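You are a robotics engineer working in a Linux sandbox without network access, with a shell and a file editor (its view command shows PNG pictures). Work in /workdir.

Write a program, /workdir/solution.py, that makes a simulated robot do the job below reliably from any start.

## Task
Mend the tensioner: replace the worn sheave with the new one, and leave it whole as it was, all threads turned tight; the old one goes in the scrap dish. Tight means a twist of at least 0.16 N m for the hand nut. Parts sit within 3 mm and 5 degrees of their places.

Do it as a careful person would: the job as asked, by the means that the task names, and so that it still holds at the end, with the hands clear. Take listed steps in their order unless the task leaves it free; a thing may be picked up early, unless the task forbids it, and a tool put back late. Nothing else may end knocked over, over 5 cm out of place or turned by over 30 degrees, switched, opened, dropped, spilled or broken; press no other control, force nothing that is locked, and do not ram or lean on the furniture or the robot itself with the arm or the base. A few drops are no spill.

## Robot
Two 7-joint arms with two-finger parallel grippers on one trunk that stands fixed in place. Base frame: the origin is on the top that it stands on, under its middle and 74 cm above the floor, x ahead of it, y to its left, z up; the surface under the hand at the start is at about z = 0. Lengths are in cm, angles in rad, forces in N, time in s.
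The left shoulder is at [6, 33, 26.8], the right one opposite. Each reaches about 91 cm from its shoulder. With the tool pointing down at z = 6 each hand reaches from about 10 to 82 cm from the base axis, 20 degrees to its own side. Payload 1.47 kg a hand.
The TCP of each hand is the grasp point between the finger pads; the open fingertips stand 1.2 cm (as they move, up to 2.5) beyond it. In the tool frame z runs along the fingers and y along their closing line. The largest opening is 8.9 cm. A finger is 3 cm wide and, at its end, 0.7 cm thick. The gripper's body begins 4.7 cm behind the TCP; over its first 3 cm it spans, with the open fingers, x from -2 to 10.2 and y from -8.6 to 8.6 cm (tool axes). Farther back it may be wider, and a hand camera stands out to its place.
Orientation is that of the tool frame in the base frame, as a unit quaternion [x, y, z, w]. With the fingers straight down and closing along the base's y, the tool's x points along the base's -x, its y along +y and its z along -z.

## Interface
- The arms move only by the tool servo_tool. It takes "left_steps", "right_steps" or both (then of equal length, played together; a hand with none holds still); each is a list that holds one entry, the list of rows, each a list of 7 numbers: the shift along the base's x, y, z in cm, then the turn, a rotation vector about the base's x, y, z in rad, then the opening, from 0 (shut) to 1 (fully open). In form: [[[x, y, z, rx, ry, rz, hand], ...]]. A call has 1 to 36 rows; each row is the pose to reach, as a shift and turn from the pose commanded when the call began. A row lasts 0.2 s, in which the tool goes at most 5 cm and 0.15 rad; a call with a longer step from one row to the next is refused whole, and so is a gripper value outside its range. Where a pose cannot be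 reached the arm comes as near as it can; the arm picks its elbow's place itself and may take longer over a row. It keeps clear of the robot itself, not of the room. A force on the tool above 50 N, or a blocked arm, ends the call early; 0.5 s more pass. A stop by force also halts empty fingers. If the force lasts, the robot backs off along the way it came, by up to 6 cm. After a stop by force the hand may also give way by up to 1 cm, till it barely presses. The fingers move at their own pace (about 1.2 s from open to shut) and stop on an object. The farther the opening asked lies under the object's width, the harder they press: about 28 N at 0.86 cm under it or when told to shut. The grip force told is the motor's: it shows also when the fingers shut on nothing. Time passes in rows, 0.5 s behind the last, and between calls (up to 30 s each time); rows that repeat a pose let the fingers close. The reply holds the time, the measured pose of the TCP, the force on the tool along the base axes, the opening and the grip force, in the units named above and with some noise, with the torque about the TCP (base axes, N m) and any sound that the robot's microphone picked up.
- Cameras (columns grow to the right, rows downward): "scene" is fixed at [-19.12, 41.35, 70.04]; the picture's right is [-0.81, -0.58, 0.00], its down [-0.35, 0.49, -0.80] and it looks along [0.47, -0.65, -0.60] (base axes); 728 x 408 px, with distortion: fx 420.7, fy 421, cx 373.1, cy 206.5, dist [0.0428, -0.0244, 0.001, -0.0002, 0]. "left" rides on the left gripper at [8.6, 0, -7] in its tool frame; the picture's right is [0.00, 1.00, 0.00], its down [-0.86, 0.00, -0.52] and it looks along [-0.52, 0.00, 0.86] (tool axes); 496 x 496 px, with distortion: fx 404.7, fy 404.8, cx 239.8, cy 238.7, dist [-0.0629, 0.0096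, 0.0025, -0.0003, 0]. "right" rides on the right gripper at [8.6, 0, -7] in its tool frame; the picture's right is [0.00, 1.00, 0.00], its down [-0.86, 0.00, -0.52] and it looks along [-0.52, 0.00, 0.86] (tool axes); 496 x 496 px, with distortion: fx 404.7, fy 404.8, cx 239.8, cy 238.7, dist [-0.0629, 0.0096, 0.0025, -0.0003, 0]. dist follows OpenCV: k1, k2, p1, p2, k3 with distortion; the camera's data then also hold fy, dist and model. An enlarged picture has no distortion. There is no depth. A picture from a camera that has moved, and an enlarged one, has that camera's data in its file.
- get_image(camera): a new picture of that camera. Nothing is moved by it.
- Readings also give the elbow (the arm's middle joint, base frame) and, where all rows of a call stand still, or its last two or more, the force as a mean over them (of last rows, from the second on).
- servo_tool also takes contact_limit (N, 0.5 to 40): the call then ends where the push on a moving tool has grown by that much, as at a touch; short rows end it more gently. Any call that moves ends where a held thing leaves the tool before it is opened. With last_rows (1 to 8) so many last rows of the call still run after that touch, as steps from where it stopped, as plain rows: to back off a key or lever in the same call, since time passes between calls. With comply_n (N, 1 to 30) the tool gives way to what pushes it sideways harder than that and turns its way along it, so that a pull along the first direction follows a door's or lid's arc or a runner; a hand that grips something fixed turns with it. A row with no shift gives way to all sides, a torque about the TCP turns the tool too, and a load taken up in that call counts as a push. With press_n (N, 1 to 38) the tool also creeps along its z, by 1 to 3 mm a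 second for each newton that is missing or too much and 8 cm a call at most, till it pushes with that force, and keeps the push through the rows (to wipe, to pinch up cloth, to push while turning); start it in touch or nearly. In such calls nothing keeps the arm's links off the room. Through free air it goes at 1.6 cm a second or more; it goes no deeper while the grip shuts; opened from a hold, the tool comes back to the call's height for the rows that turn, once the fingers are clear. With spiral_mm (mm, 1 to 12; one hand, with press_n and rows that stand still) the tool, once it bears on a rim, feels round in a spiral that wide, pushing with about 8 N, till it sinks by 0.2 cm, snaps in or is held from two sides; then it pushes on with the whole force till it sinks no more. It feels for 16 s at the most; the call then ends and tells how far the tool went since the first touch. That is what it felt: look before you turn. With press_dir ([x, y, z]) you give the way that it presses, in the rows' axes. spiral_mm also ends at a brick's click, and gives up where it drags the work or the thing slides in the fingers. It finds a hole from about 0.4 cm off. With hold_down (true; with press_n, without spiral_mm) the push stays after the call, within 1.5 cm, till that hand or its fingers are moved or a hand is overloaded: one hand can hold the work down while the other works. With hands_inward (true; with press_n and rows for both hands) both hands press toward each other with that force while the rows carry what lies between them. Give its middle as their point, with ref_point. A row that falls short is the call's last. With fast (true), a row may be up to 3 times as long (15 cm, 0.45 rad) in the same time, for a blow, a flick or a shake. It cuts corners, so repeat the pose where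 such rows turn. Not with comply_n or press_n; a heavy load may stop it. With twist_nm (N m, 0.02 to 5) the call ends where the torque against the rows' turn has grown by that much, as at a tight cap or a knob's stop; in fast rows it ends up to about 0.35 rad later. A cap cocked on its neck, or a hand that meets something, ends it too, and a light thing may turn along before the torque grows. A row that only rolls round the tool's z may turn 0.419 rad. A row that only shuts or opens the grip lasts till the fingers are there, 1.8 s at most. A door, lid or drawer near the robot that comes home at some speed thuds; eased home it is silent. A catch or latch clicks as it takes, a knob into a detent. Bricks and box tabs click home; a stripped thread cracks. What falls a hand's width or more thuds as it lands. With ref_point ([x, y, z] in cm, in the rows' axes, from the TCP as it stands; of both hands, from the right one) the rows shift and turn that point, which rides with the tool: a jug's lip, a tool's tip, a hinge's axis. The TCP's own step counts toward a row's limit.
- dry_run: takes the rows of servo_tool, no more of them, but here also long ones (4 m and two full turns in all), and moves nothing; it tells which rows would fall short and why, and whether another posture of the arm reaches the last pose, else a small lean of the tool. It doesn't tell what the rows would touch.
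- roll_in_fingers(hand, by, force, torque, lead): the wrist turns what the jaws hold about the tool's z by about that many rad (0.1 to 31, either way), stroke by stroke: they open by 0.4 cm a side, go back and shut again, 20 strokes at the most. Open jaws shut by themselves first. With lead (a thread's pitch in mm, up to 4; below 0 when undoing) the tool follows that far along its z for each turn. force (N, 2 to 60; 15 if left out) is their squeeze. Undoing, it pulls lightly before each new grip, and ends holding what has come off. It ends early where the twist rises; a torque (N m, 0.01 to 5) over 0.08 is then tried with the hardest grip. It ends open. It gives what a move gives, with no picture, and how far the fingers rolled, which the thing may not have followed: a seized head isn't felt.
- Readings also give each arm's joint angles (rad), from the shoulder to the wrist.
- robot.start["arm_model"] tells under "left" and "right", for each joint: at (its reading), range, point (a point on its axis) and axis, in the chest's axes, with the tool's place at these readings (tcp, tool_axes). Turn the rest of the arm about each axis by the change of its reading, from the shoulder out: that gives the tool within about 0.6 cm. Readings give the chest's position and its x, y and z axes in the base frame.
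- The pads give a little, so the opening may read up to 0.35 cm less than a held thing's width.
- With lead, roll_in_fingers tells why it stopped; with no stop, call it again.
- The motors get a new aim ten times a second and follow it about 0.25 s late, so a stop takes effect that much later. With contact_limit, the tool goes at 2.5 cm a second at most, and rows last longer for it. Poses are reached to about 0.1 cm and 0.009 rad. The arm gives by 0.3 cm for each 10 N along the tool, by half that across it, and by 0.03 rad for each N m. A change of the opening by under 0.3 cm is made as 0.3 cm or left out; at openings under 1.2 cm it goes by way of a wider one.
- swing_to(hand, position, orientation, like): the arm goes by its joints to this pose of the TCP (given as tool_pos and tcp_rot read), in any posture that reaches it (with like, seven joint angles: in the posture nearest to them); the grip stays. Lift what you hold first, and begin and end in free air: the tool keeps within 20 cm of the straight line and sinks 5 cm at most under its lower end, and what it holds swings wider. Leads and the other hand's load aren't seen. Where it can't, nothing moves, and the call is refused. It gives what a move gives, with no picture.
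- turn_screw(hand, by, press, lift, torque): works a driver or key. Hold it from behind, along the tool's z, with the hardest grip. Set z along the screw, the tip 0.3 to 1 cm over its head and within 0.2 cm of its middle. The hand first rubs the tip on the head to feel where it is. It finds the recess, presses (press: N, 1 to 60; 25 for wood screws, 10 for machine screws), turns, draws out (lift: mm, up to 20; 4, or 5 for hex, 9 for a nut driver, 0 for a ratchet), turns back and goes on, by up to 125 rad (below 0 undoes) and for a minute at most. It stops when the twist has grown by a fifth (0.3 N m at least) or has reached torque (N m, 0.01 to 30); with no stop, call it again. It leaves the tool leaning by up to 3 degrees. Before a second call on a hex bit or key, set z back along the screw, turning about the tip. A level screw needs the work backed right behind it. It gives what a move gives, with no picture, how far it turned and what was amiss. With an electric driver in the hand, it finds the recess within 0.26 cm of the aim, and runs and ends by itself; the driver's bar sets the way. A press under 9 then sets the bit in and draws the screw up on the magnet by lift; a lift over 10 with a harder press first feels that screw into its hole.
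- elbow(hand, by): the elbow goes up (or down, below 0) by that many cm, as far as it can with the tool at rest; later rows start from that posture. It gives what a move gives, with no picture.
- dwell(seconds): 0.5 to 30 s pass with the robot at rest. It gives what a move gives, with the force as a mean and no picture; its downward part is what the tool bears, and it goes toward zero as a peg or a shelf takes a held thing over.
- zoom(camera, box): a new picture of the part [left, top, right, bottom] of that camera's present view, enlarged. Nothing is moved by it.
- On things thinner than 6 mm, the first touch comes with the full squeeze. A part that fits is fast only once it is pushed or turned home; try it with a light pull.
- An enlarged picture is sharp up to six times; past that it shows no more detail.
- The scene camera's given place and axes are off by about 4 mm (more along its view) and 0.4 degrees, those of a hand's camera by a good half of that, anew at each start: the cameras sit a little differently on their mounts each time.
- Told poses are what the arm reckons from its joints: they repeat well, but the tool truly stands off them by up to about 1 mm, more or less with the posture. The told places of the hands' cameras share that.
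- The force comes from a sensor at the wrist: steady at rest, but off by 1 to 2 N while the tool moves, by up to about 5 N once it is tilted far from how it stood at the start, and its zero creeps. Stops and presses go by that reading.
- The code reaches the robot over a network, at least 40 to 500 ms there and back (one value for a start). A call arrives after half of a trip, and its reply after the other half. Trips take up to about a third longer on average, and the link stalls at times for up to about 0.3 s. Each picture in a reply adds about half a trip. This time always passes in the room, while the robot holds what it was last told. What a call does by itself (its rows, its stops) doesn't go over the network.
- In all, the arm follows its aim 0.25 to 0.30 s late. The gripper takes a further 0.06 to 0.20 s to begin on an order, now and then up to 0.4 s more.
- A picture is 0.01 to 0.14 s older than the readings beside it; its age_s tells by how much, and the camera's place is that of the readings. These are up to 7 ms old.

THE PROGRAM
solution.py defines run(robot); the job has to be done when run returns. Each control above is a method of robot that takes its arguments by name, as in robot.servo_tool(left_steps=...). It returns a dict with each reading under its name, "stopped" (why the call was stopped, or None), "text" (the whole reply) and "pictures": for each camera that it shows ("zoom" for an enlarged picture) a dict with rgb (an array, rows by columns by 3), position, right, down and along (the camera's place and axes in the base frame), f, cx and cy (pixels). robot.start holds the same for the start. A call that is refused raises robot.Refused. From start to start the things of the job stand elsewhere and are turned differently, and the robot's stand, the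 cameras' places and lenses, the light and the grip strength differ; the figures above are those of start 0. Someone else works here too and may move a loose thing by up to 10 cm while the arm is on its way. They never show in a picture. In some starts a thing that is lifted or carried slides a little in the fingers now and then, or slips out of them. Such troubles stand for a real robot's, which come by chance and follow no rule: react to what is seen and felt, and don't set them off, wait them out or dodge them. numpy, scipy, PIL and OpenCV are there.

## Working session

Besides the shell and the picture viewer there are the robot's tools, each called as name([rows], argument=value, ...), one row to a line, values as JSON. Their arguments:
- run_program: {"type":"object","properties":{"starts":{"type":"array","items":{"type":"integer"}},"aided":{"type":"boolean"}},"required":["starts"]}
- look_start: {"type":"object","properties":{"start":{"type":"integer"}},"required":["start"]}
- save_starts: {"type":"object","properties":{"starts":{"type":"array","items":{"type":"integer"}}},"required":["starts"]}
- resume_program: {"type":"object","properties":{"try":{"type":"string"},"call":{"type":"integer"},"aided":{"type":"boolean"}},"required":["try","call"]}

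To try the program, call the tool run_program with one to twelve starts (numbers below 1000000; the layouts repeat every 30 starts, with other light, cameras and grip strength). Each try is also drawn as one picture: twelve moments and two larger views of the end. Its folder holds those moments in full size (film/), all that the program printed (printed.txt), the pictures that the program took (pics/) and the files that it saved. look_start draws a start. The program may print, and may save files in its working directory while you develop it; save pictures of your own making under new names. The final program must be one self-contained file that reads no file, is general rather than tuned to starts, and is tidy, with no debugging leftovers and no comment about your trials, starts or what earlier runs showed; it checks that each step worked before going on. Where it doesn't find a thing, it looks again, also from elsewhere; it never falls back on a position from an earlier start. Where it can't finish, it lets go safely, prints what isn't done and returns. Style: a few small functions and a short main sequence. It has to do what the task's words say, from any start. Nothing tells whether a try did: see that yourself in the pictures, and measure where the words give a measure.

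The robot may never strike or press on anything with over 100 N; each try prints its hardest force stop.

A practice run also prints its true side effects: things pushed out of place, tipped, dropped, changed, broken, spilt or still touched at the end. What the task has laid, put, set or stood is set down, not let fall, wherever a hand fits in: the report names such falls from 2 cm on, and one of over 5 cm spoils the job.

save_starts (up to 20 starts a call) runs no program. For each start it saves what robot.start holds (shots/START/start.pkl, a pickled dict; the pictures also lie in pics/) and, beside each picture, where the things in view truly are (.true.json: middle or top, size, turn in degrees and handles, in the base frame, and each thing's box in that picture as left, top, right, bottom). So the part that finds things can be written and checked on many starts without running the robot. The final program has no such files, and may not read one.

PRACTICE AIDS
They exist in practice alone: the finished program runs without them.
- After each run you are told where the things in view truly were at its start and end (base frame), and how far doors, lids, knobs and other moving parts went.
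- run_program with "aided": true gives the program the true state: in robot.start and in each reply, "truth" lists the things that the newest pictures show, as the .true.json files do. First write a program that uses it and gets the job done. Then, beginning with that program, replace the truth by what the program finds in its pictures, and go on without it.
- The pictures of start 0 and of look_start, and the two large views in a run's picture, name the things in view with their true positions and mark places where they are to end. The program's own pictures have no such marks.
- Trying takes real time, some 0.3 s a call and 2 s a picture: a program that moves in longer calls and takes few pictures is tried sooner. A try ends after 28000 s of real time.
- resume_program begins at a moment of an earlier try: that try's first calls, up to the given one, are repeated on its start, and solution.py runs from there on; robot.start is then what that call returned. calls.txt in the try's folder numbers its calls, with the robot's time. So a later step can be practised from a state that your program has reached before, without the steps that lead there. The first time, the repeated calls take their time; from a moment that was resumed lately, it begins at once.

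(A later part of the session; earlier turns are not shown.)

```bash
cd /workdir && grep -v stroke runs/026_start42/log.txt | cut -c1-170 | sed 's/stopped in row \([0-9]*\) (.* hand): the force on the tool.*/STOP\1/'
```

```text
[36 54s 162r] worker left 0.3 -2.58 -2.73 -5.5 1.94 -11.79
[36 54s 162r] worker right -1.74 0.95 -0.34 1.57 1.61 4.41
[36 54s 162r] travel left [35.  33.  42.5] 0.0 [ 8.56  5.42  2.18 -1.15 -4.55] [ 0.69 -0.04  0.25  1.44  0.01  1.74 -0.01]
[38 60s 178r] travel right [ 22.5 -25.   30.5] -2.0 [-3.48 -2.2  -1.    2.52  6.52] [-0.82 -0.23  0.36  1.62  0.08  1.74 -0.08]
[42 67s 197r] measure cap [ 22.99 -25.35  14.98   0.  ] 1.0 off [ 0.49 -0.35  0.48]
[44 72s 210r] measure cap [ 23.42 -24.98  14.94   0.  ] 1.0 off [0.92 0.02 0.44]
[46 76s 222r] measure cap [ 22.93 -24.72  14.97   0.  ] 1.0 off [0.43 0.28 0.47]
[46 76s 222r] calibrate [ 23.12 -25.01  -0.02  -0.12] [ 0.  0.  0. -0. -0.  0.]
[46 76s 222r] travel right [ 23.12 -25.01  18.5 ] -1.74 [2.52 4.3  5.48 7.95 9.92] [ 0.91 -1.21 -0.35  2.87 -0.32  1.47 -1.64]
[49 85s 243r] measure cap [ 23.16 -25.23  14.84   0.  ] 1.0 off [ 0.04 -0.22  0.34]
[50 88s 249r] grasp [0.03 0.01 0.05] [-0.2 -0.4  0.2] None
[51 90s 254r] shut 1.59 [-0.12 -0.03  0.04] [-4.4 -0.9  1.3]
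[52]   >> heard: pop
[53 95s 272r] lifted [ 23.17 -24.93  16.21] [ 0.  -0.4 -0.2] 1.59
[53 95s 272r] spot cap [30.  -4.5  0. ] -1.74 2.35
[53 95s 272r] travel right [30.  -4.5 22.5] -1.74 [-1.48  2.02  3.3   5.34  8.19] [-0.15 -1.23  0.47  2.9   0.45  1.45  1.27]
[57 107s 320r] laid [ 0.07  0.01 -0.07] [ 0.1 -0.5  0.7] 1.59 STOP25
[59 110s 328r] travel right [ 23.12 -25.01  22.5 ] -1.74 [-1.41  1.98  3.26  5.36  8.2 ] [-0.74 -0.27  1.67  2.58  0.49  0.59  1.39]
[63 116s 345r] measure nut [ 23.13 -25.08  13.14   0.  ] 0.81 off [ 0.01 -0.07  0.14]
[64 120s 351r] grasp [ 0.02  0.02 -0.03] [ 0.1 -0.3  0.2] None
[65 121s 362r] shut 3.35 [-0.12 -0.02 -0.02] [-3.7 -1.3  2. ]
[102 217s 656r] unscrew [ 23.08 -25.03  14.46] 3.35
[103 219s 664r] lifted [ 23.03 -25.02  16.23] [ 0.  -0.2 -0.4] 3.35
[103 219s 664r] spot nut [25.5 -1.5  0. ] -1.74 2.29
[103 219s 664r] travel right [25.5 -1.5 22.5] -1.74 [-0.7   2.74  6.3   8.16 10.05] [ 1.48 -1.53 -0.72  2.85 -0.73  1.75 -2.82]
[108 239s 712r] laid [ 0.01  0.08 -0.15] [ 0.1 -0.5  0.4] 3.35 STOP27
[110 242s 717r] travel right [ 25.92 -24.99  22.5 ] -0.37 [-1.14  2.6   6.27  8.23 10.37] [ 0.65  0.01  0.36  2.6  -0.01  0.52  1.76]
[114 248s 728r] measure link [ 25.9  -24.97  12.35   0.01] 0.75 off [-0.02  0.03  0.25]
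[116 252s 733r] grasp [ 0.03 -0.03  0.01] [ 0.1 -0.1 -0.1] None
[117 254s 740r] shut 2.81 [ 0.04 -0.02  0.03] [0.  0.  0.2]
[118 257s 750r] lifted [ 25.91 -24.98  16.15] [-0.2 -0.6 -0.8] 2.81
[118 257s 750r] spot link [18.  3.  0.] -1.74 2.15
[118 257s 750r] travel right [18.   3.  18.5] -1.74 [0.89 3.47 5.7  5.7  5.7 ] [ 0.61 -0.98 -0.2   2.88 -0.18  1.24  0.55]
[122]   >> stopped in row 21 (right hand): the held thing left the tool; the commanded pose is now the measured one
[122 269s 775r] RETRY the link slipped out of the fingers [18.06  3.03  0.82]
[125 279s 791r] travel right [19.5  3.  42.5] 0.0 [ 5.67  5.67  4.71  1.25 -2.27] [ 0.78 -0.31  0.43  2.38  0.15  1.04  1.62]
[146 318s 858r] find link [18.  3.  0.]
[146 318s 858r] suits right [18.  3.  0.] 5.44 3.41
[146 318s 858r] travel right [18.   3.  18.5] -1.73 [5.18 5.73 5.73 5.73 5.73] [ 0.94 -0.24  0.22  1.64  0.05  1.73 -0.05]
[149 324s 870r] measure link [18.29  2.95  0.39 -0.49] 0.78 off [ 0.29 -0.05  0.39]
[150 328s 875r] grasp [ 0.01  0.09 -0.04] [ 0.2 -0.2  0.1] None
[151 330s 878r] shut 2.81 [ 0.    0.09 -0.03] [0.5 0.  0. ]
[151 330s 878r] spot link [37.5  1.5  0. ] -1.74 2.1
[151 330s 878r] travel right [37.5  1.5 22.5] -1.74 [-1.48  2.52  4.84  6.01  7.26] [ 0.7   0.15  0.52  2.57 -0.18  0.44  1.87]
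[155 343s 904r] laid [0.01 0.05 0.37] [0.4 0.1 0.2] 2.81 STOP23
[157 346s 910r] travel right [ 23.12 -25.01  30.5 ] -1.74 [-2.94 -2.2  -1.    2.77  6.76] [ 0.52  0.27  0.31  2.25 -0.14  0.64  1.84]
[161 354s 924r] measure sheave [ 23.11 -24.93  10.59   0.  ] 0.83 off [-0.01  0.08  0.29]
[161 354s 924r] colour 1.48
[162 357s 928r] grasp [0.08 0.03 0.07] [ 0.1 -0.2  0.3] None
[163 358s 937r] shut 3.35 [-0.04 -0.02  0.06] [-3.8 -1.6  2.1]
[164 363s 952r] lifted [ 23.16 -24.78  16.23] [ 0.1 -0.2 -0.8] 3.35
[164 363s 952r] spot sheave [51.  0.  0.] -1.74 1.66
[164 363s 952r] travel right [51.   0.  30.5] -1.74 [-3.5  -2.2  -0.8   3.2   2.48] [ 0.48 -0.8   0.49  2.77 -0.18  1.44  2.15]
[167]   >> stopped in row 10 (right hand): the held thing left the tool; the commanded pose is now the measured one
[167 371s 971r] RETRY the sheave slipped out of the fingers [51.01  0.06 10.81]
[170 376s 979r] travel right [49.5  0.  42.5] 0.0 [ -0.98  -3.53  -6.22  -9.02 -11.93] [ 0.48  0.54  0.53  1.47 -0.79  1.58  2.26]
[171]   >> right hand out of reach, approached as far as the arm can: row 9 (row 9: the arm is stretched; short by 1.6 cm and 0.0 rad)
[191 417s 1068r] find sheave [47.5 -1.   0. ]
[191 417s 1068r] suits right [47.5 -1.   0. ] 2.97 3.75
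[191 417s 1068r] travel right [47.5 -1.  30.5] -2.0 [-3.5  -2.2  -1.    2.71  1.82] [ 0.32  0.51  0.66  0.76 -0.33  1.95  0.14]
[194 426s 1090r] measure sheave [47.3  -0.97  0.02  0.  ] 0.93 off [-0.2   0.03  0.02]
[195 430s 1098r] grasp [ 0.02 -0.04 -0.02] [ 0.3 -0.4  0.4] None
[196 432s 1104r] shut 3.4 [ 0.01 -0.03 -0.  ] [-0.1 -0.1  0.5]
[196 432s 1104r] spot sheave [  9.  -70.5   0. ] -1.74 1.57
[196 432s 1104r] travel right [  9.  -70.5  30.5] -1.74 [-3.5  -2.2  -0.8   3.2   2.39] [ 0.5   0.78  0.48  1.59 -0.81  1.41  2.64]
[200 451s 1175r] laid [-0.01 -0.04  0.02] [0.4 0.2 0.2] 3.4 STOP25
[202 454s 1183r] travel right [ 23.12 -25.01  26.5 ] -1.74 [-3.5  -2.2   1.26  3.77  7.51] [-0.78  0.21 -0.43  2.36 -0.57  0.97  2.44]
[206 464s 1209r] measure spacer [ 23.08 -24.88   9.39   0.  ] 0.72 off [-0.04  0.13 -0.01]
[207 467s 1216r] grasp [-0.02 -0.01  0.01] [ 0.3 -0.3  0.5] None
[208 469s 1223r] shut 2.16 [-0.04 -0.01  0.02] [-0.3 -0.8  0.8]
[209 474s 1246r] lifted [ 23.11 -24.87  16.17] [ 0.3 -0.2 -0.1] 2.16
[209 474s 1246r] spot spacer [30.  9.  0.] -0.94 1.46
[209 474s 1246r] travel right [30.   9.  18.5] -0.94 [3.18 3.3  3.31 3.66 3.66] [ 0.37 -0.84  0.6   2.79 -0.11  1.4   2.08]
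[213 487s 1295r] laid [-0.02 -0.03 -0.06] [ 0.8 -0.2  0.6] 2.16 STOP25
[215 490s 1303r] travel right [ 23.12 -25.01  18.5 ] -1.74 [3.17 3.29 3.3  4.1  4.1 ] [ 0.46  0.36  0.78  2.32 -1.39  0.8   2.21]
[219 496s 1321r] measure sheave [ 23.11 -24.86   7.61   0.  ] 0.76 off [-0.01  0.15  0.01]
[219 496s 1321r] colour 1.46
[220 499s 1328r] grasp [ 0.02 -0.06  0.02] [ 0.2 -0.3  0.2] None
[221 501s 1336r] shut 3.35 [-0.06 -0.12  0.01] [-2.  -1.3  1.4]
[222 507s 1366r] lifted [ 23.13 -24.92  16.22] [ 0.3 -0.1 -0.6] 3.35
[222 507s 1366r] spot sheave [ 24.  -10.5   0. ] -2.14 1.34
[222 507s 1366r] travel right [ 24.  -10.5  18.5] -2.14 [3.87 4.69 4.69 4.69 4.69] [ 0.34 -0.86  0.61  2.77 -0.1   1.42  2.04]
[226 519s 1409r] laid [0.05 0.01 0.  ] [ 0.  -0.2  0.3] 3.35 STOP26
[228 521s 1416r] travel right [ 23.12 -25.01  18.5 ] -1.74 [3.87 5.28 5.28 5.28 5.28] [ 0.09  0.16  1.1   2.48 -0.57  1.18  2.85]
[232 527s 1429r] measure spacer [ 23.1  -24.88   6.72   0.  ] 0.73 off [-0.02  0.13  0.02]
[233 530s 1434r] grasp [ 0.02 -0.06  0.  ] [ 0.3 -0.1  0.6] None
[234 532s 1441r] shut 2.16 [-0.03 -0.11  0.01] [-1.9 -1.2  1.1]
[235]   >> stopped in row 18 (right hand): the held thing left the tool; the commanded pose is now the measured one
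[235 536s 1458r] RETRY the spacer slipped out of the fingers [ 23.   -24.94  11.5 ]
[240 543s 1476r] measure spacer [ 23.07 -24.83   6.69   0.  ] 0.72 off [-0.05  0.18 -0.01]
[241 546s 1483r] grasp [-0.01 -0.   -0.04] [ 0.1 -0.2  0.4] None
[242 548s 1489r] shut 2.16 [-0.04 -0.01 -0.04] [-2.  -0.9  0.6]
[243 555s 1517r] lifted [ 23.06 -24.87  16.27] [0.2 0.  0. ] 2.16
[243 555s 1517r] spot spacer [ 33.  -73.5   0. ] -2.14 1.28
[243 555s 1517r] travel right [ 33.  -73.5  30.5] -2.14 [-3.5  -2.2  -0.8   3.2   3.12] [ 0.32 -0.86  0.65  2.79 -0.08  1.4   2.04]
[247 572s 1574r] laid [-0.01 -0.04  0.01] [0.1 0.2 0.5] 2.16 STOP27
[249 575s 1581r] travel right [ 23.12 -25.01  30.5 ] -1.74 [-3.5  -2.2  -0.8   3.2   4.31] [-0.75  0.61 -0.04  1.72 -0.42  1.29  2.56]
[253 586s 1605r] measure sheave [ 23.1  -24.88   4.95   0.  ] 0.71 off [-0.02  0.13  0.05]
[253 586s 1605r] colour 0.89
[254 589s 1610r] grasp [ 0.03 -0.01  0.01] [0.1 0.1 0.4] None
[255 590s 1615r] shut 3.35 [-0.03 -0.06 -0.  ] [-2.1 -1.2  0.9]
[257 600s 1652r] lifted [ 23.14 -24.88  16.12] [ 0.3 -0.3 -0.4] 3.35
[257 600s 1652r] suits right [ 23.5 -60.5   0.4] 3.01 -9.77
[257 600s 1652r] travel right [ 23.5 -60.5  26.5] -1.2 [-3.44 -2.14  1.18  3.73  7.48] [ 0.32 -0.88  0.64  2.78 -0.08  1.42  2.02]
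[261 614s 1704r] laid [ 0.04  0.01 -0.  ] [0.4 0.1 0.4] 3.35 STOP26
[265 619s 1718r] in dish 47.34 48.0
[265 619s 1718r] suits right [ 37.  -12.5   0. ] 3.09 3.2
[265 619s 1718r] travel right [ 37.  -12.5  30.5] -1.0 [-3.5 -2.2 -0.8  3.2  7.2] [-0.48 -0.49 -0.13  2.68 -0.77  1.11  2.02]
[269 629s 1741r] measure sheave [ 36.99 -12.25  -0.08   0.  ] 0.93 off [-0.01  0.25 -0.08]
[270 632s 1749r] grasp [-0.04  0.03  0.02] [0.5 0.1 0.7] None
[271 634s 1754r] shut 3.4 [-0.05  0.04  0.01] [ 0.4 -0.4  0.7]
[271 634s 1754r] travel right [ 23.1  -24.87  30.5 ] -1.74 [-1.23 -1.23 -0.8   3.2   7.2 ] [-0.05  0.11  0.85  2.65 -1.37  0.67  2.44]
[275 642s 1783r] measure sheave [ 23.24 -24.87  16.5    0.  ] 0.83 off [ 0.13  0.03 -0.05]
[278 656s 1834r] lower [ 23.02 -24.93   4.94] [ 0.3 -0.3  1.3] STOP21
[280 659s 1843r] suits right [ 32.99 -73.54   0.  ] 2.9 -24.62
[280 659s 1843r] travel right [ 32.99 -73.54  30.5 ] -2.0 [-3.5  -2.2  -0.8   3.2   4.79] [ 0.23 -0.76  0.85  2.92  0.03  1.14  2.1 ]
[284 670s 1871r] measure spacer [ 33.02 -73.51  -0.2    0.  ] 0.84 off [ 0.03  0.03 -0.2 ]
[285 674s 1880r] grasp [ 0.01 -0.   -0.07] [-0.2  0.2  0.4] None
[286 675s 1884r] shut 2.2 [ 0.03 -0.02 -0.05] [0.3 0.3 0.7]
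[286 675s 1884r] travel right [ 23.1  -24.87  30.5 ] -1.74 [-3.5  -2.2  -0.8   3.2   5.87] [-0.81  0.64  0.05  1.78 -0.56  1.2   2.55]
[290 686s 1927r] measure spacer [ 23.19 -24.88  16.52   0.  ] 0.69 off [ 0.1  -0.03 -0.1 ]
[293 699s 1978r] lower [ 23.02 -24.8    6.73] [ 0.4 -0.4  1.1] STOP12
[295 701s 1985r] suits right [ 24.05 -10.49   0.  ] 2.89 3.3
[295 701s 1985r] travel right [ 24.05 -10.49  18.5 ] -2.0 [2.89 2.89 2.89 2.89 2.89] [ 0.23 -0.8   0.85  2.91  0.05  1.18  2.06]
[299 707s 1999r] measure sheave [ 24.1  -10.43  -0.05   0.  ] 0.93 off [ 0.05  0.06 -0.05]
[300 711s 2006r] grasp [ 0.03  0.01 -0.02] [0.3 0.1 0.3] None
[301 713s 2009r] shut 3.4 [ 0.01 -0.   -0.02] [ 0.1 -0.1  0.6]
[301 713s 2009r] travel right [ 23.1  -24.87  18.5 ] -1.74 [3.66 3.66 3.66 3.66 3.66] [-0.63 -0.43  1.88  2.57 -0.05  0.87  2.33]
[305 717s 2023r] measure sheave [ 23.17 -24.84  16.65   0.  ] 0.83 off [ 0.09  0.08 -0.04]
[308 729s 2062r] lower [ 23.05 -24.92   7.62] [ 0.2 -0.3  1.3] STOP7
[310 732s 2072r] suits right [29.98  8.97  0.  ] 2.92 2.65
[310 732s 2072r] travel right [29.98  8.97 18.5 ] -1.0 [2.92 2.92 2.92 2.92 2.92] [ 0.24 -0.83  0.8   2.88  0.02  1.24  2.04]
[314 739s 2091r] measure spacer [30.04  9.04 -0.15  0.  ] 0.83 off [ 0.07  0.08 -0.15]
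[315 743s 2100r] grasp [0.03 0.06 0.03] [0.7 0.2 0.4] None
[316 745s 2106r] shut 2.16 [0.03 0.06 0.03] [0.8 0.3 0.5]
[316 745s 2106r] travel right [ 23.1  -24.87  18.5 ] -1.74 [3.11 3.17 3.17 3.79 3.79] [ 0.33  0.57  0.94  2.28 -1.54  0.98  2.34]
[320 753s 2142r] measure spacer [ 23.18 -24.7   16.51   0.  ] 0.67 off [ 0.02  0.17 -0.14]
[322 762s 2183r] lower [ 23.01 -25.02   9.42] [0.3 0.  1. ] STOP34
[324 765s 2195r] suits right [  8.99 -70.54   0.  ] 3.32 -18.23
[324 765s 2195r] travel right [  8.99 -70.54  26.5 ] -1.8 [-3.5  -2.2   1.26  3.8   7.52] [ 0.21 -0.88  0.81  2.87  0.05  1.27  1.99]
[328 777s 2227r] measure sheave [  9.03 -70.49  -0.06   0.  ] 0.94 off [ 0.03  0.04 -0.06]
[329 781s 2235r] grasp [ 0.01 -0.06  0.04] [0.2 0.3 0.1] None
[330 783s 2241r] shut 3.4 [ 0.02 -0.06  0.04] [0.6 0.6 0.3]
[330 783s 2241r] travel right [ 23.1  -24.87  26.5 ] -1.74 [-3.5  -2.2   1.26  3.87  7.56] [-1.04  0.29 -0.17  2.33 -0.61  0.96  2.54]
[334 792s 2281r] measure sheave [ 23.29 -24.91  16.52   0.  ] 0.85 off [ 0.11 -0.08 -0.06]
[336 801s 2317r] lower [ 22.95 -24.79  10.32] [ 0.3 -0.2  1.4] STOP30
[338 804s 2328r] suits right [37.51  1.55  0.  ] 3.79 3.8
[338 804s 2328r] travel right [37.51  1.55 30.5 ] -1.75 [-2.76 -2.2  -0.96  2.78  6.77] [ 0.2  -0.93  0.8   2.83  0.05  1.33  1.95]
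[342 813s 2353r] measure link [37.57  1.62  0.11 -0.91] 0.81 off [0.05 0.07 0.11]
[343 816s 2361r] grasp [0.02 0.05 0.07] [ 0.5 -0.1  0.4] None
[344 818s 2366r] shut 2.81 [ 0.04  0.04 -0.01] [0.6 0.1 0.5]
[344 818s 2366r] travel right [ 25.92 -25.    30.5 ] -0.38 [-3.48 -2.2  -1.    2.52  6.52] [ 0.24  0.42  0.58  2.23 -0.41  0.59  2.04]
[345]   >> stopped in row 5 (right hand): the held thing left the tool; the commanded pose is now the measured one
[345 820s 2371r] RETRY the link slipped out of the fingers [37.46  1.7  13.27]
[348 824s 2383r] travel right [37.5  1.5 42.5] 0.0 [ 6.12  3.1  -0.03 -3.24 -6.54] [ 0.13  0.02  0.71  2.08 -0.01  1.05  1.76]
[369 863s 2492r] find link [38.5  2.   0. ]
[369 863s 2492r] suits right [38.5  2.   0. ] 4.65 4.71
[369 863s 2492r] travel right [38.5  2.  26.5] -1.71 [-1.48  0.2   2.06  4.25  7.47] [ 0.25  0.07  0.63  1.32 -0.04  1.76  0.03]
[372 871s 2515r] measure link [37.86  1.78  0.1  -0.9 ] 0.81 off [-0.64 -0.22  0.1 ]
[374 872s 2520r] measure link [37.84  1.79  0.11 -0.9 ] 0.78 off [ 0.03 -0.04  0.11]
[375 876s 2529r] grasp [ 0.01  0.03 -0.02] [0.4 0.2 0.1] None
[376 877s 2534r] shut 2.81 [-0.    0.01 -0.04] [ 0.5  0.4 -0.1]
[376 877s 2534r] travel right [ 25.92 -25.    30.5 ] -0.38 [-3.48 -2.2  -1.    2.52  6.52] [ 0.29  0.41  0.53  2.23 -0.39  0.58  2.  ]
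[380 885s 2566r] measure link [ 25.96 -24.88  16.68   0.01] 0.98 off [0.05 0.01 0.03]
[382 889s 2579r] lower [ 25.83 -25.02  15.05] [ 0.4  0.2 -0.3] STOP6
[383]   >> the right tool went since the first touch: [-0.02, -0.02, -1.13] | stopped in row 3 (right hand): it sank and bears again, or is held from two sides; the comma
[383 895s 2612r] spiral [ 25.79 -25.07  12.1 ] [0.5 0.2 0.9]
[384 897s 2626r] lower [ 25.81 -25.06  12.1 ] [0.6 0.2 0.9] STOP3
[386 900s 2640r] suits right [25.51 -1.42  0.  ] 3.79 3.12
[386 900s 2640r] travel right [25.51 -1.42 22.5 ] -1.8 [-0.94  2.66  6.21  8.2  10.35] [ 0.26 -0.95  0.11  2.9   0.11  1.2   0.27]
[390 907s 2660r] measure nut [25.5  -1.26 -0.06  0.  ] 0.92 off [-0.02  0.16 -0.06]
[391 910s 2670r] grasp [0.05 0.03 0.02] [0.6 0.5 0.1] None
[392 912s 2675r] shut 3.32 [0.05 0.02 0.02] [0.5 0.2 0.1]
[392 912s 2675r] travel right [ 23.12 -25.01  18.5 ] -1.74 [1.57 3.88 5.97 8.1  9.99] [ 0.    0.2   0.96  2.59 -0.36  0.46  2.06]
[396 918s 2703r] measure nut [ 23.22 -24.77  16.64   0.  ] 0.96 off [ 0.06  0.18 -0.02]
[398 923s 2722r] lower [ 23.   -25.08  13.74] [0.9 1.4 0.2] STOP12
[431 1036s 3240r] screw [ 23.02 -25.03  13.43] 5.04
[434 1039s 3250r] measure nut [ 22.96 -24.94  12.91   0.  ] 0.83 off [-0.16  0.08 -0.09]
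[434 1039s 3250r] suits right [30.07 -4.49  0.  ] 5.87 5.9
[434 1039s 3250r] travel right [30.07 -4.49 22.5 ] -1.8 [-1.48  2.27  3.49  5.37  8.21] [ 0.26 -1.12  0.16  2.93  0.14  1.33  0.49]
[438 1046s 3269r] measure cap [30.11 -4.37  0.    0.  ] 1.0 off [0.04 0.12 0.  ]
[439 1050s 3278r] grasp [0.02 0.03 0.06] [ 0.5  0.5 -0.3] None
[440 1052s 3282r] shut 1.56 [0.02 0.02 0.06] [ 0.5  0.6 -0.1]
[440 1052s 3283r] travel right [ 23.12 -25.01  22.5 ] -1.74 [-1.4   1.81  3.14  5.07  8.  ] [-0.06  0.18  0.88  2.59 -0.32  0.46  2.03]
[444 1058s 3313r] measure cap [ 23.23 -24.96  16.7    0.  ] 0.79 off [0.09 0.05 0.02]
[446 1062s 3326r] lower [ 23.05 -25.04  15.06] [-0.1  1.   0.2] STOP6
[447]   >> the right tool went since the first touch: [-0.1, 0.12, -0.43] | stopped in row 3 (right hand): it sank and bears again, or is held from two sides; the command
[447 1068s 3354r] spiral [ 23.   -24.95  14.64] [0.6 0.  0.7]
[448 1069s 3360r] lower [ 23.02 -24.95  14.64] [0.2 0.  0.7] STOP3
[453 1079s 3387r] press [ 23.16 -24.92  16.12] [-0.2 -0.9  6.2]
[454]   >> heard: snap
[454 1080s 3393r] press [ 23.16 -24.95  16.01] [-3.2 -2.8 12.1]
[455 1083s 3402r] travel right [ 32.71 -44.29  42.5 ] 0.0 [13.96 12.66  8.99  5.28  1.53] [-0.01 -1.18  0.34  2.83  0.3   1.47  1.41]
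```

```bash
cd /workdir && for s in 30 33 35 36 42 48; do echo == $s; grep "colour\|>>\|worker\|screw\|in dish" runs/026_start$s/log.txt | grep -v "held thing\|heard: pop$\|heard: snap$" | cut -c1-200; done
```

```text
== 30
[36 52s 159r] worker left 0.42 2.49 1.97 3.14 1.47 7.44
[36 52s 159r] worker right -1.31 2.12 1.14 3.14 1.38 6.52
[106]   >> fingers rolled: -2.269 | strokes: 2 | stopped: it has come off its thread and is still held
[106 207s 650r] unscrew [ 27.96 -15.07  14.43] 3.41
[131 272s 801r] colour 1.75
[138]   >> left hand out of reach, approached as far as the arm can: row 9 (row 9: joint 1 at its end (1 is at the shoulder); short by 0.3 cm and 0.0 rad)
[170 373s 1026r] colour 1.73
[196 452s 1273r] colour 1.01
[223 532s 1529r] in dish 45.01 45.72
[238]   >> the left tool went since the first touch: [0.0, 0.03, -5.53] | stopped in row 3 (left hand): it sank and bears again, or is held from two sides; the commanded pose is now the measured one
[254]   >> the left tool went since the first touch: [-0.02, 0.06, -5.12] | stopped in row 3 (left hand): it sank and bears again, or is held from two sides; the commanded pose is now the measured one
[359]   >> fingers rolled: 6.039 | strokes: 4 | stopped: the twist at the wrist rose to the torque asked for
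[359 900s 2983r] screw [ 28.   -15.03  13.44] 4.97
== 33
[36 53s 173r] worker left 0.69 1.72 1.48 2.98 -0.9 4.59
[36 53s 173r] worker right 0.95 2.01 1.5 3.0 1.69 7.19
[106]   >> fingers rolled: -4.887 | strokes: 3 | stopped: it has come off its thread and is still held
[106 218s 693r] unscrew [ 37.41 -19.13  14.44] 3.36
[131 273s 821r] colour 1.65
[157 334s 965r] colour 1.63
[183 402s 1153r] colour 0.91
[195 434s 1285r] in dish 41.81 47.44
[209 466s 1385r] colour 1.64
[337]   >> fingers rolled: 5.847 | strokes: 4 | stopped: the twist at the wrist rose to the torque asked for
[337 777s 2649r] screw [ 37.43 -19.06  13.53] 4.96
== 35
[36 56s 170r] worker left -0.45 2.97 2.0 3.11 1.94 7.94
[36 56s 170r] worker right -1.25 2.07 1.2 3.12 0.92 6.12
[106]   >> fingers rolled: -3.665 | strokes: 2 | stopped: it has come off its thread and is still held
[106 216s 679r] unscrew [54.98  2.03 14.43] 3.37
[131 274s 819r] colour 1.42
[157 335s 962r] colour 1.52
[187 423s 1240r] colour 0.92
[199 454s 1367r] in dish 37.19 48.0
[310]   >> the left tool went since the first touch: [-0.12, -0.22, -3.09] | stopped in row 3 (left hand): it sank and bears again, or is held from two sides; the commanded pose is now the measured on
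[358]   >> fingers rolled: 5.707 | strokes: 5 | stopped: the twist at the wrist rose to the torque asked for
[358 852s 2878r] screw [55.04  2.04 13.53] 5.04
[374]   >> the left tool went since the first touch: [-0.02, -0.16, 0.0]
[388]   >> left hand out of reach, approached as far as the arm can: row 9 (row 9: the arm is stretched; short by 2.6 cm and 0.0 rad)
== 36
[36 53s 158r] worker left 0.08 1.75 1.38 4.08 0.09 5.47
[36 53s 158r] worker right -2.05 1.75 0.15 5.56 1.28 5.43
[106]   >> fingers rolled: -2.618 | strokes: 2 | stopped: it has come off its thread and is still held
[106 211s 639r] unscrew [ 23.04 -10.06  14.43] 3.35
[131 270s 773r] colour 1.74
[157 341s 919r] colour 1.71
[183 411s 1095r] colour 0.95
[236 548s 1490r] in dish 42.38 48.0
[281]   >> the left tool went since the first touch: [-0.01, 0.06, -0.1]
[371]   >> fingers rolled: 5.079 | strokes: 4 | stopped: the twist at the wrist rose to the torque asked for
[371 903s 2886r] screw [ 23.   -10.01  13.53] 5.05
[387]   >> the left tool went since the first touch: [-0.1, 0.07, 0.01] | stopped in row 3 (left hand): it sank and bears again, or is held from two sides; the commanded pose is now the measured one
== 42
[36 54s 162r] worker left 0.3 -2.58 -2.73 -5.5 1.94 -11.79
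[36 54s 162r] worker right -1.74 0.95 -0.34 1.57 1.61 4.41
[102]   >> fingers rolled: -5.411 | strokes: 2 | stopped: it has come off its thread and is still held
[102 217s 656r] unscrew [ 23.08 -25.03  14.46] 3.35
[161 354s 924r] colour 1.48
[171]   >> right hand out of reach, approached as far as the arm can: row 9 (row 9: the arm is stretched; short by 1.6 cm and 0.0 rad)
[219 496s 1321r] colour 1.46
[253 586s 1605r] colour 0.89
[265 619s 1718r] in dish 47.34 48.0
[383]   >> the right tool went since the first touch: [-0.02, -0.02, -1.13] | stopped in row 3 (right hand): it sank and bears again, or is held from two sides; the commanded pose is now the measured 
[431]   >> fingers rolled: 6.056 | strokes: 4 | stopped: the twist at the wrist rose to the torque asked for
[431 1036s 3240r] screw [ 23.02 -25.03  13.43] 5.04
[447]   >> the right tool went since the first touch: [-0.1, 0.12, -0.43] | stopped in row 3 (right hand): it sank and bears again, or is held from two sides; the commanded pose is now the measured on
== 48
[36 61s 185r] worker left 0.4 -2.5 -2.55 -5.5 1.63 -11.92
[36 61s 185r] worker right -1.73 1.9 0.62 3.42 1.03 5.65
[102]   >> fingers rolled: -5.411 | strokes: 2 | stopped: it has come off its thread and is still held
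[102 237s 727r] unscrew [ 23.   -20.    14.45] 3.4
[128 310s 881r] colour 1.77
[154 389s 1062r] colour 1.76
[180 473s 1351r] colour 0.86
[192 508s 1468r] in dish 43.12 48.0
[220]   >> the right tool went since the first touch: [0.0, -0.02, -0.01] | stopped in row 3 (right hand): it sank and bears again, or is held from two sides; the commanded pose is now the measured on
[325]   >> fingers rolled: 6.021 | strokes: 4 | stopped: the twist at the wrist rose to the torque asked for
[325 905s 2969r] screw [ 22.99 -20.01  13.48] 5.08
[341]   >> the right tool went since the first touch: [-0.15, 0.06, -0.46] | stopped in row 3 (right hand): it sank and bears again, or is held from two sides; the commanded pose is now the measured o
```

View /workdir/runs/026_start42/film.png

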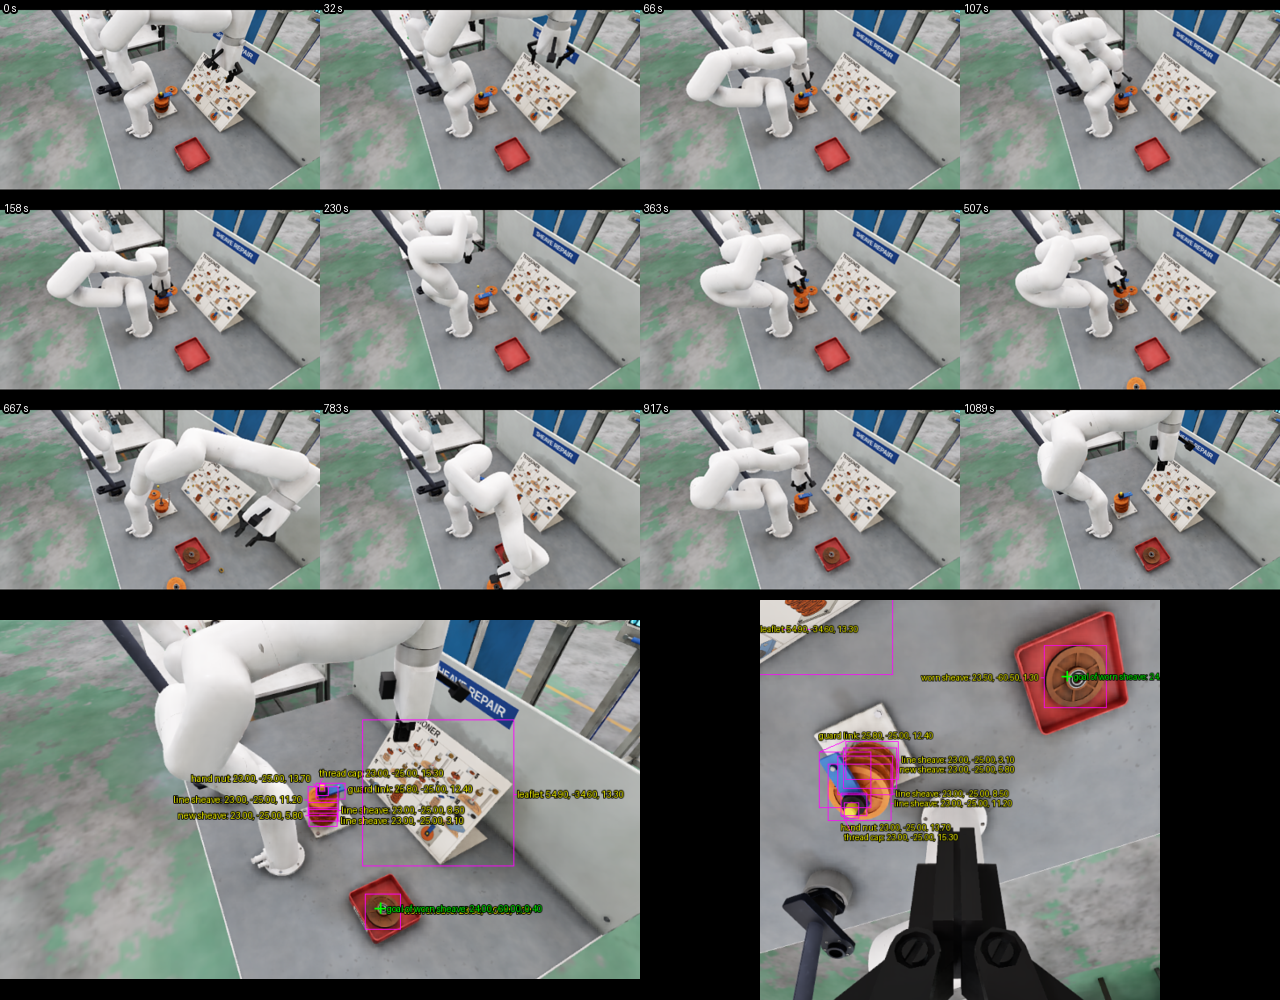

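```bash
cd /workdir && ls && wc -l src/*.py && cat src/a_head.py src/b_view.py
```

```text
__pycache__
build.sh
dbg.py
e1.py
e2.py
e3.py
e4.py
e5.py
e6.py
e7.py
e8.py
e9.py
kin.py
lib0.py
mont.py
n1.py
n2.py
off.py
pics
runs
shots
solution.py
src
src_v1
start0
sub.py
t1.py
t10.py
t2.py
t3.py
t4.py
t5.py
t6.py
t7.py
t8.py
t9.py
tmp
tp.py
vis0.py
x1.py
x2.py
x3.py
x4.py
  114 src/a_head.py
   90 src/b_view.py
  117 src/c_map.py
  161 src/d_hand.py
  479 src/e_job.py
   56 src/z_dev.py
 1017 total
"""Mend the tensioner: strip it down to the worn sheave, scrap that, and build it up with the new one.

Lengths are in cm and angles in rad, in the base frame. A part's position is the middle of its foot.
"""
from dataclasses import dataclass

import cv2
import numpy as np
from scipy import ndimage
from scipy.optimize import least_squares
from scipy.spatial.transform import Rotation

UP = np.array([0.0, 0.0, 1.0])


def wrap(angle):
    return (angle + np.pi) % (2 * np.pi) - np.pi


def heading(angle):
    return np.stack([np.cos(angle), np.sin(angle), 0 * angle], -1)


def bearing(vector):
    return np.arctan2(vector[..., 1], vector[..., 0])


def span(vector):
    """Length of a vector as seen from above."""
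    return np.hypot(vector[..., 0], vector[..., 1])


def at_height(point, z):
    return np.array([point[0], point[1], z])


# ---------------------------------------------------------------- the parts

# Weights of log red, green and blue that fall from a part to what lies round it.
LIGHT, DARK = (0.33, 0.33, 0.33), (-0.33, -0.33, -0.33)
YELLOW, BLUE = (-0.4, 1.3, -0.8), (-0.7, 0.0, 0.7)
# Ranges of hue, of saturation and of brightness beside the table's.
ORANGE, RUST = ((15, 42), (0.45, 1), (0.9, 9)), ((12, 42), (0.4, 1), (0.6, 9))
LEMON, BRASS = ((44, 68), (0.4, 1), (1.1, 9)), ((34, 68), (0.4, 1), (0.6, 9))
RED, NAVY = ((-12, 10), (0.4, 1), (0.7, 9)), ((200, 232), (0.4, 1), (0.7, 9))
BLACK = ((0, 360), (0, 1), (0, 0.45))


def edges(points, normals, low, high, tint):
    """An upright wall as rows of: x, y, outward normal, lowest and highest z, colour weights."""
    return np.hstack([points, normals, np.tile([low, high, *tint], (len(points), 1))])


def circle(radius, low, high, tint):
    normals = heading(np.linspace(0, 2 * np.pi, 48, endpoint=False))[:, :2]
    return edges(radius * normals, normals, low, high, tint)


def oblong(length, width, low, high, tint):
    sides = [((x, s * width / 2), (0, s)) for s in (-1, 1) for x in np.linspace(-0.47, 0.47, 20) * length]
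    ends = [((s * length / 2, y), (s, 0)) for s in (-1, 1) for y in np.linspace(-0.4, 0.4, 12) * width]
    return edges(*map(np.array, zip(*sides, *ends)), low, high, tint)


@dataclass(eq=False)
class Kind:
    name: str
    height: float
    radius: float  # of the room that it takes up
    width: float  # between the fingers
    grip: float  # height of the finger tips above its foot
    tilt: float  # lean of the tool that holds it
    colour: tuple
    outline: np.ndarray


LEAN = 0.62  # lets the fingers go down beside the axle with the palm clear of its top
CAP = Kind("cap", 1.6, 0.8, 1.6, 0.25, 0.0, BRASS, circle(0.8, 0.05, 1.42, YELLOW))
NUT = Kind("nut", 1.4, 1.7, 3.4, 0.3, 0.0, BLACK, circle(1.65, 0.45, 1.4, DARK))
LINK = Kind("link", 0.8, 4.6, 2.8, 0.15, 0.0, NAVY, oblong(8.8, 2.8, 0.0, 0.8, BLUE))
SPACER = Kind("spacer", 0.9, 1.1, 2.2, 0.15, LEAN, BRASS, np.vstack([
    circle(1.1, 0.85, 0.9, YELLOW), circle(0.74, 0.9, 0.9, DARK)]))
SHEAVE = Kind("sheave", 1.8, 4.5, 3.4, 1.05, LEAN, RUST, np.vstack([
    circle(0.885, 1.8, 1.8, LIGHT), circle(1.21, 1.8, 1.8, DARK), circle(3.62, 0.9, 0.9, DARK)]))

# The tensioner from its base up, with the height of each part's foot.
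STACK = [(SHEAVE, 2.2), (SPACER, 4.0), (SHEAVE, 4.9), (SPACER, 6.7), (SHEAVE, 7.6), (SPACER, 9.4),
         (SHEAVE, 10.3), (LINK, 12.1), (NUT, 13.0), (CAP, 14.5)]
STUD_TOP, POST_TOP = 15.4, 13.5  # of the axle's threaded end and of the guard post
POST_GAP = 5.6  # from the axle to the guard post
THREAD, PITCH = 0.75, 0.125  # the nut's way along its thread, in all and in one turn
TORQUE = 0.24  # N m
DISH_FLOOR = 0.4


@dataclass(eq=False)
class Part:
    kind: Kind
    place: np.ndarray  # where it was last known to be
    seat: np.ndarray = None  # where it belongs
    yaw: float = 0.0
    mounted: bool = False
    lost: bool = False
    worn: bool = False
    doubted: bool = False  # whether it seemed to have slid in the fingers at the last look


class Stuck(Exception):
    """The job can't go on."""


class Retry(Exception):
    """This part has to be taken afresh."""


# ---------------------------------------------------------------- seeing

class View:
    """A picture without distortion, its colours scaled so that the table is (1, 1, 1)."""

    def __init__(self, picture, table, mount_error):
        self.axes = np.array([picture[key] for key in ("right", "down", "along")])
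        self.eye = np.array(picture["position"]) + mount_error @ self.axes
        self.focal, self.middle = picture["f"], np.array([picture["cx"], picture["cy"]])
        self.rgb = (picture["rgb"] / table).astype(np.float32)
        self.log = np.log(cv2.GaussianBlur(self.rgb, (0, 0), 0.8) + 0.15)
        self.shown = self.rgb.max(2) > 0.3  # the pixels that no finger hides
        self.excess = np.zeros(3)

    def project(self, points):
        local = (points - self.eye) @ self.axes.T
        return local[..., :2] / np.maximum(local[..., 2:], 1e-3) * self.focal + self.middle

    def sample(self, image, points):
        """The image's values where these points show; NaN outside the picture."""
        pixels = self.project(points).astype(np.float32)
        return cv2.remap(image, pixels, None, cv2.INTER_LINEAR, borderValue=(np.nan,) * 3)

    def trace(self, outline, pose):
        """Points and normals of an outline's silhouette; pose is x, y, z and yaw."""
        turn = Rotation.from_rotvec(pose[3] * UP)
        eye = turn.inv().apply(self.eye - pose[:3])
        faces_eye = ((eye[:2] - outline[:, :2]) * outline[:, 2:4]).sum(1) > 0
        z = np.where(faces_eye, outline[:, 4], outline[:, 5])
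        return pose[:3] + turn.apply(np.c_[outline[:, :2], z]), turn.apply(np.c_[outline[:, 2:4], 0 * z])

    def contrast(self, outline, points, normals, gap):
        """How much the part's colour falls across each of these points (rows: the outline's)."""
        normals = gap * normals[:, None]
        fall = self.sample(self.log, points - normals) - self.sample(self.log, points + normals)
        return np.nan_to_num((fall * outline[:, None, 6:]).sum(2))

    def search(self, outline, pose, reach):
        """The pose, shifted by up to reach in x and y, at which the outline stands out most."""
        steps = np.arange(-reach, reach + 0.01, 0.15)
        shifts = np.stack(np.meshgrid(steps, steps, [0.0]), -1).reshape(-1, 3)
        points, normals = self.trace(outline, pose)
        score = np.tanh(self.contrast(outline, points[:, None] + shifts, normals, 0.15) / 0.3).mean(0)
        return pose + np.r_[shifts[score.argmax()], 0]

    def fit(self, outline, pose, free):
        """Changes the pose's first free numbers till the outline lies on edges. Gives the share that does."""
        pose = np.array(pose, float)

        def misses(values):
            pose[:free] = values
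            return ((self.project(self.trace(outline, pose)[0]) - found) * across).sum(1) * seen / scale

        for reach in (0.3, 0.15, 0.08):
            points, normals = self.trace(outline, pose)
            steps = np.linspace(-reach, reach, 31)
            line = points[:, None] + steps[:, None] * normals[:, None]
            fall = self.contrast(outline, line, normals, 0.04)
            weight = np.maximum(fall - 0.8 * fall.max(1, keepdims=True), 0) + 1e-9
            found = self.project(points + normals * (weight @ steps / weight.sum(1))[:, None])
            seen = fall.max(1) > 0.07
            along = self.project(points + 0.01 * np.cross(UP, normals)) - self.project(points)
            across = along[:, ::-1] * [1, -1] / (np.linalg.norm(along, axis=1, keepdims=True) + 1e-9)
            scale = self.focal / np.linalg.norm(pose[:3] - self.eye)
            left = misses(least_squares(misses, pose[:free].copy(), loss="cauchy", f_scale=reach / 4).x)
        return pose, np.mean(seen & (np.abs(left) < 0.05))

    def measure(self, kind, place, yaw, reach):
        """The pose of such a part near this place and at its height, or None if it isn't there.

        Notes as the excess how far off that pose, along the line of sight, the part's size puts it.
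        """
        start = self.search(kind.outline, np.r_[place, wrap(yaw) * (kind is LINK)], reach)
        pose, match = self.fit(kind.outline, start, 4 if kind is LINK else 3)
        LOG("measure", kind.name, pose, round(match, 2), "off", pose[:3] - place, view=self, item=(kind.outline, pose.copy()))
        sight = pose[:3] - self.eye
        self.excess = sight * (pose[2] - place[2]) / sight[2]
        pose[:3] -= self.excess
        return pose if match > 0.5 and abs(self.excess[2]) < 1.5 else None

    def round_about(self, image, place, radius):
        """The image's values on a level circle round this place."""
        return self.sample(image, place + radius * heading(np.linspace(0, 2 * np.pi, 48))[None])[0]

    def hide_column(self, foot, radius, top):
        rim = radius * heading(np.linspace(0, 2 * np.pi, 24))
        corners = self.project(np.vstack([foot + rim, at_height(foot, top) + rim])).clip(-9999, 9999)
        hull = cv2.convexHull(corners.astype(np.int32))
        self.shown &= cv2.fillConvexPoly(np.zeros(self.shown.shape, np.uint8), hull, 1) == 0
```

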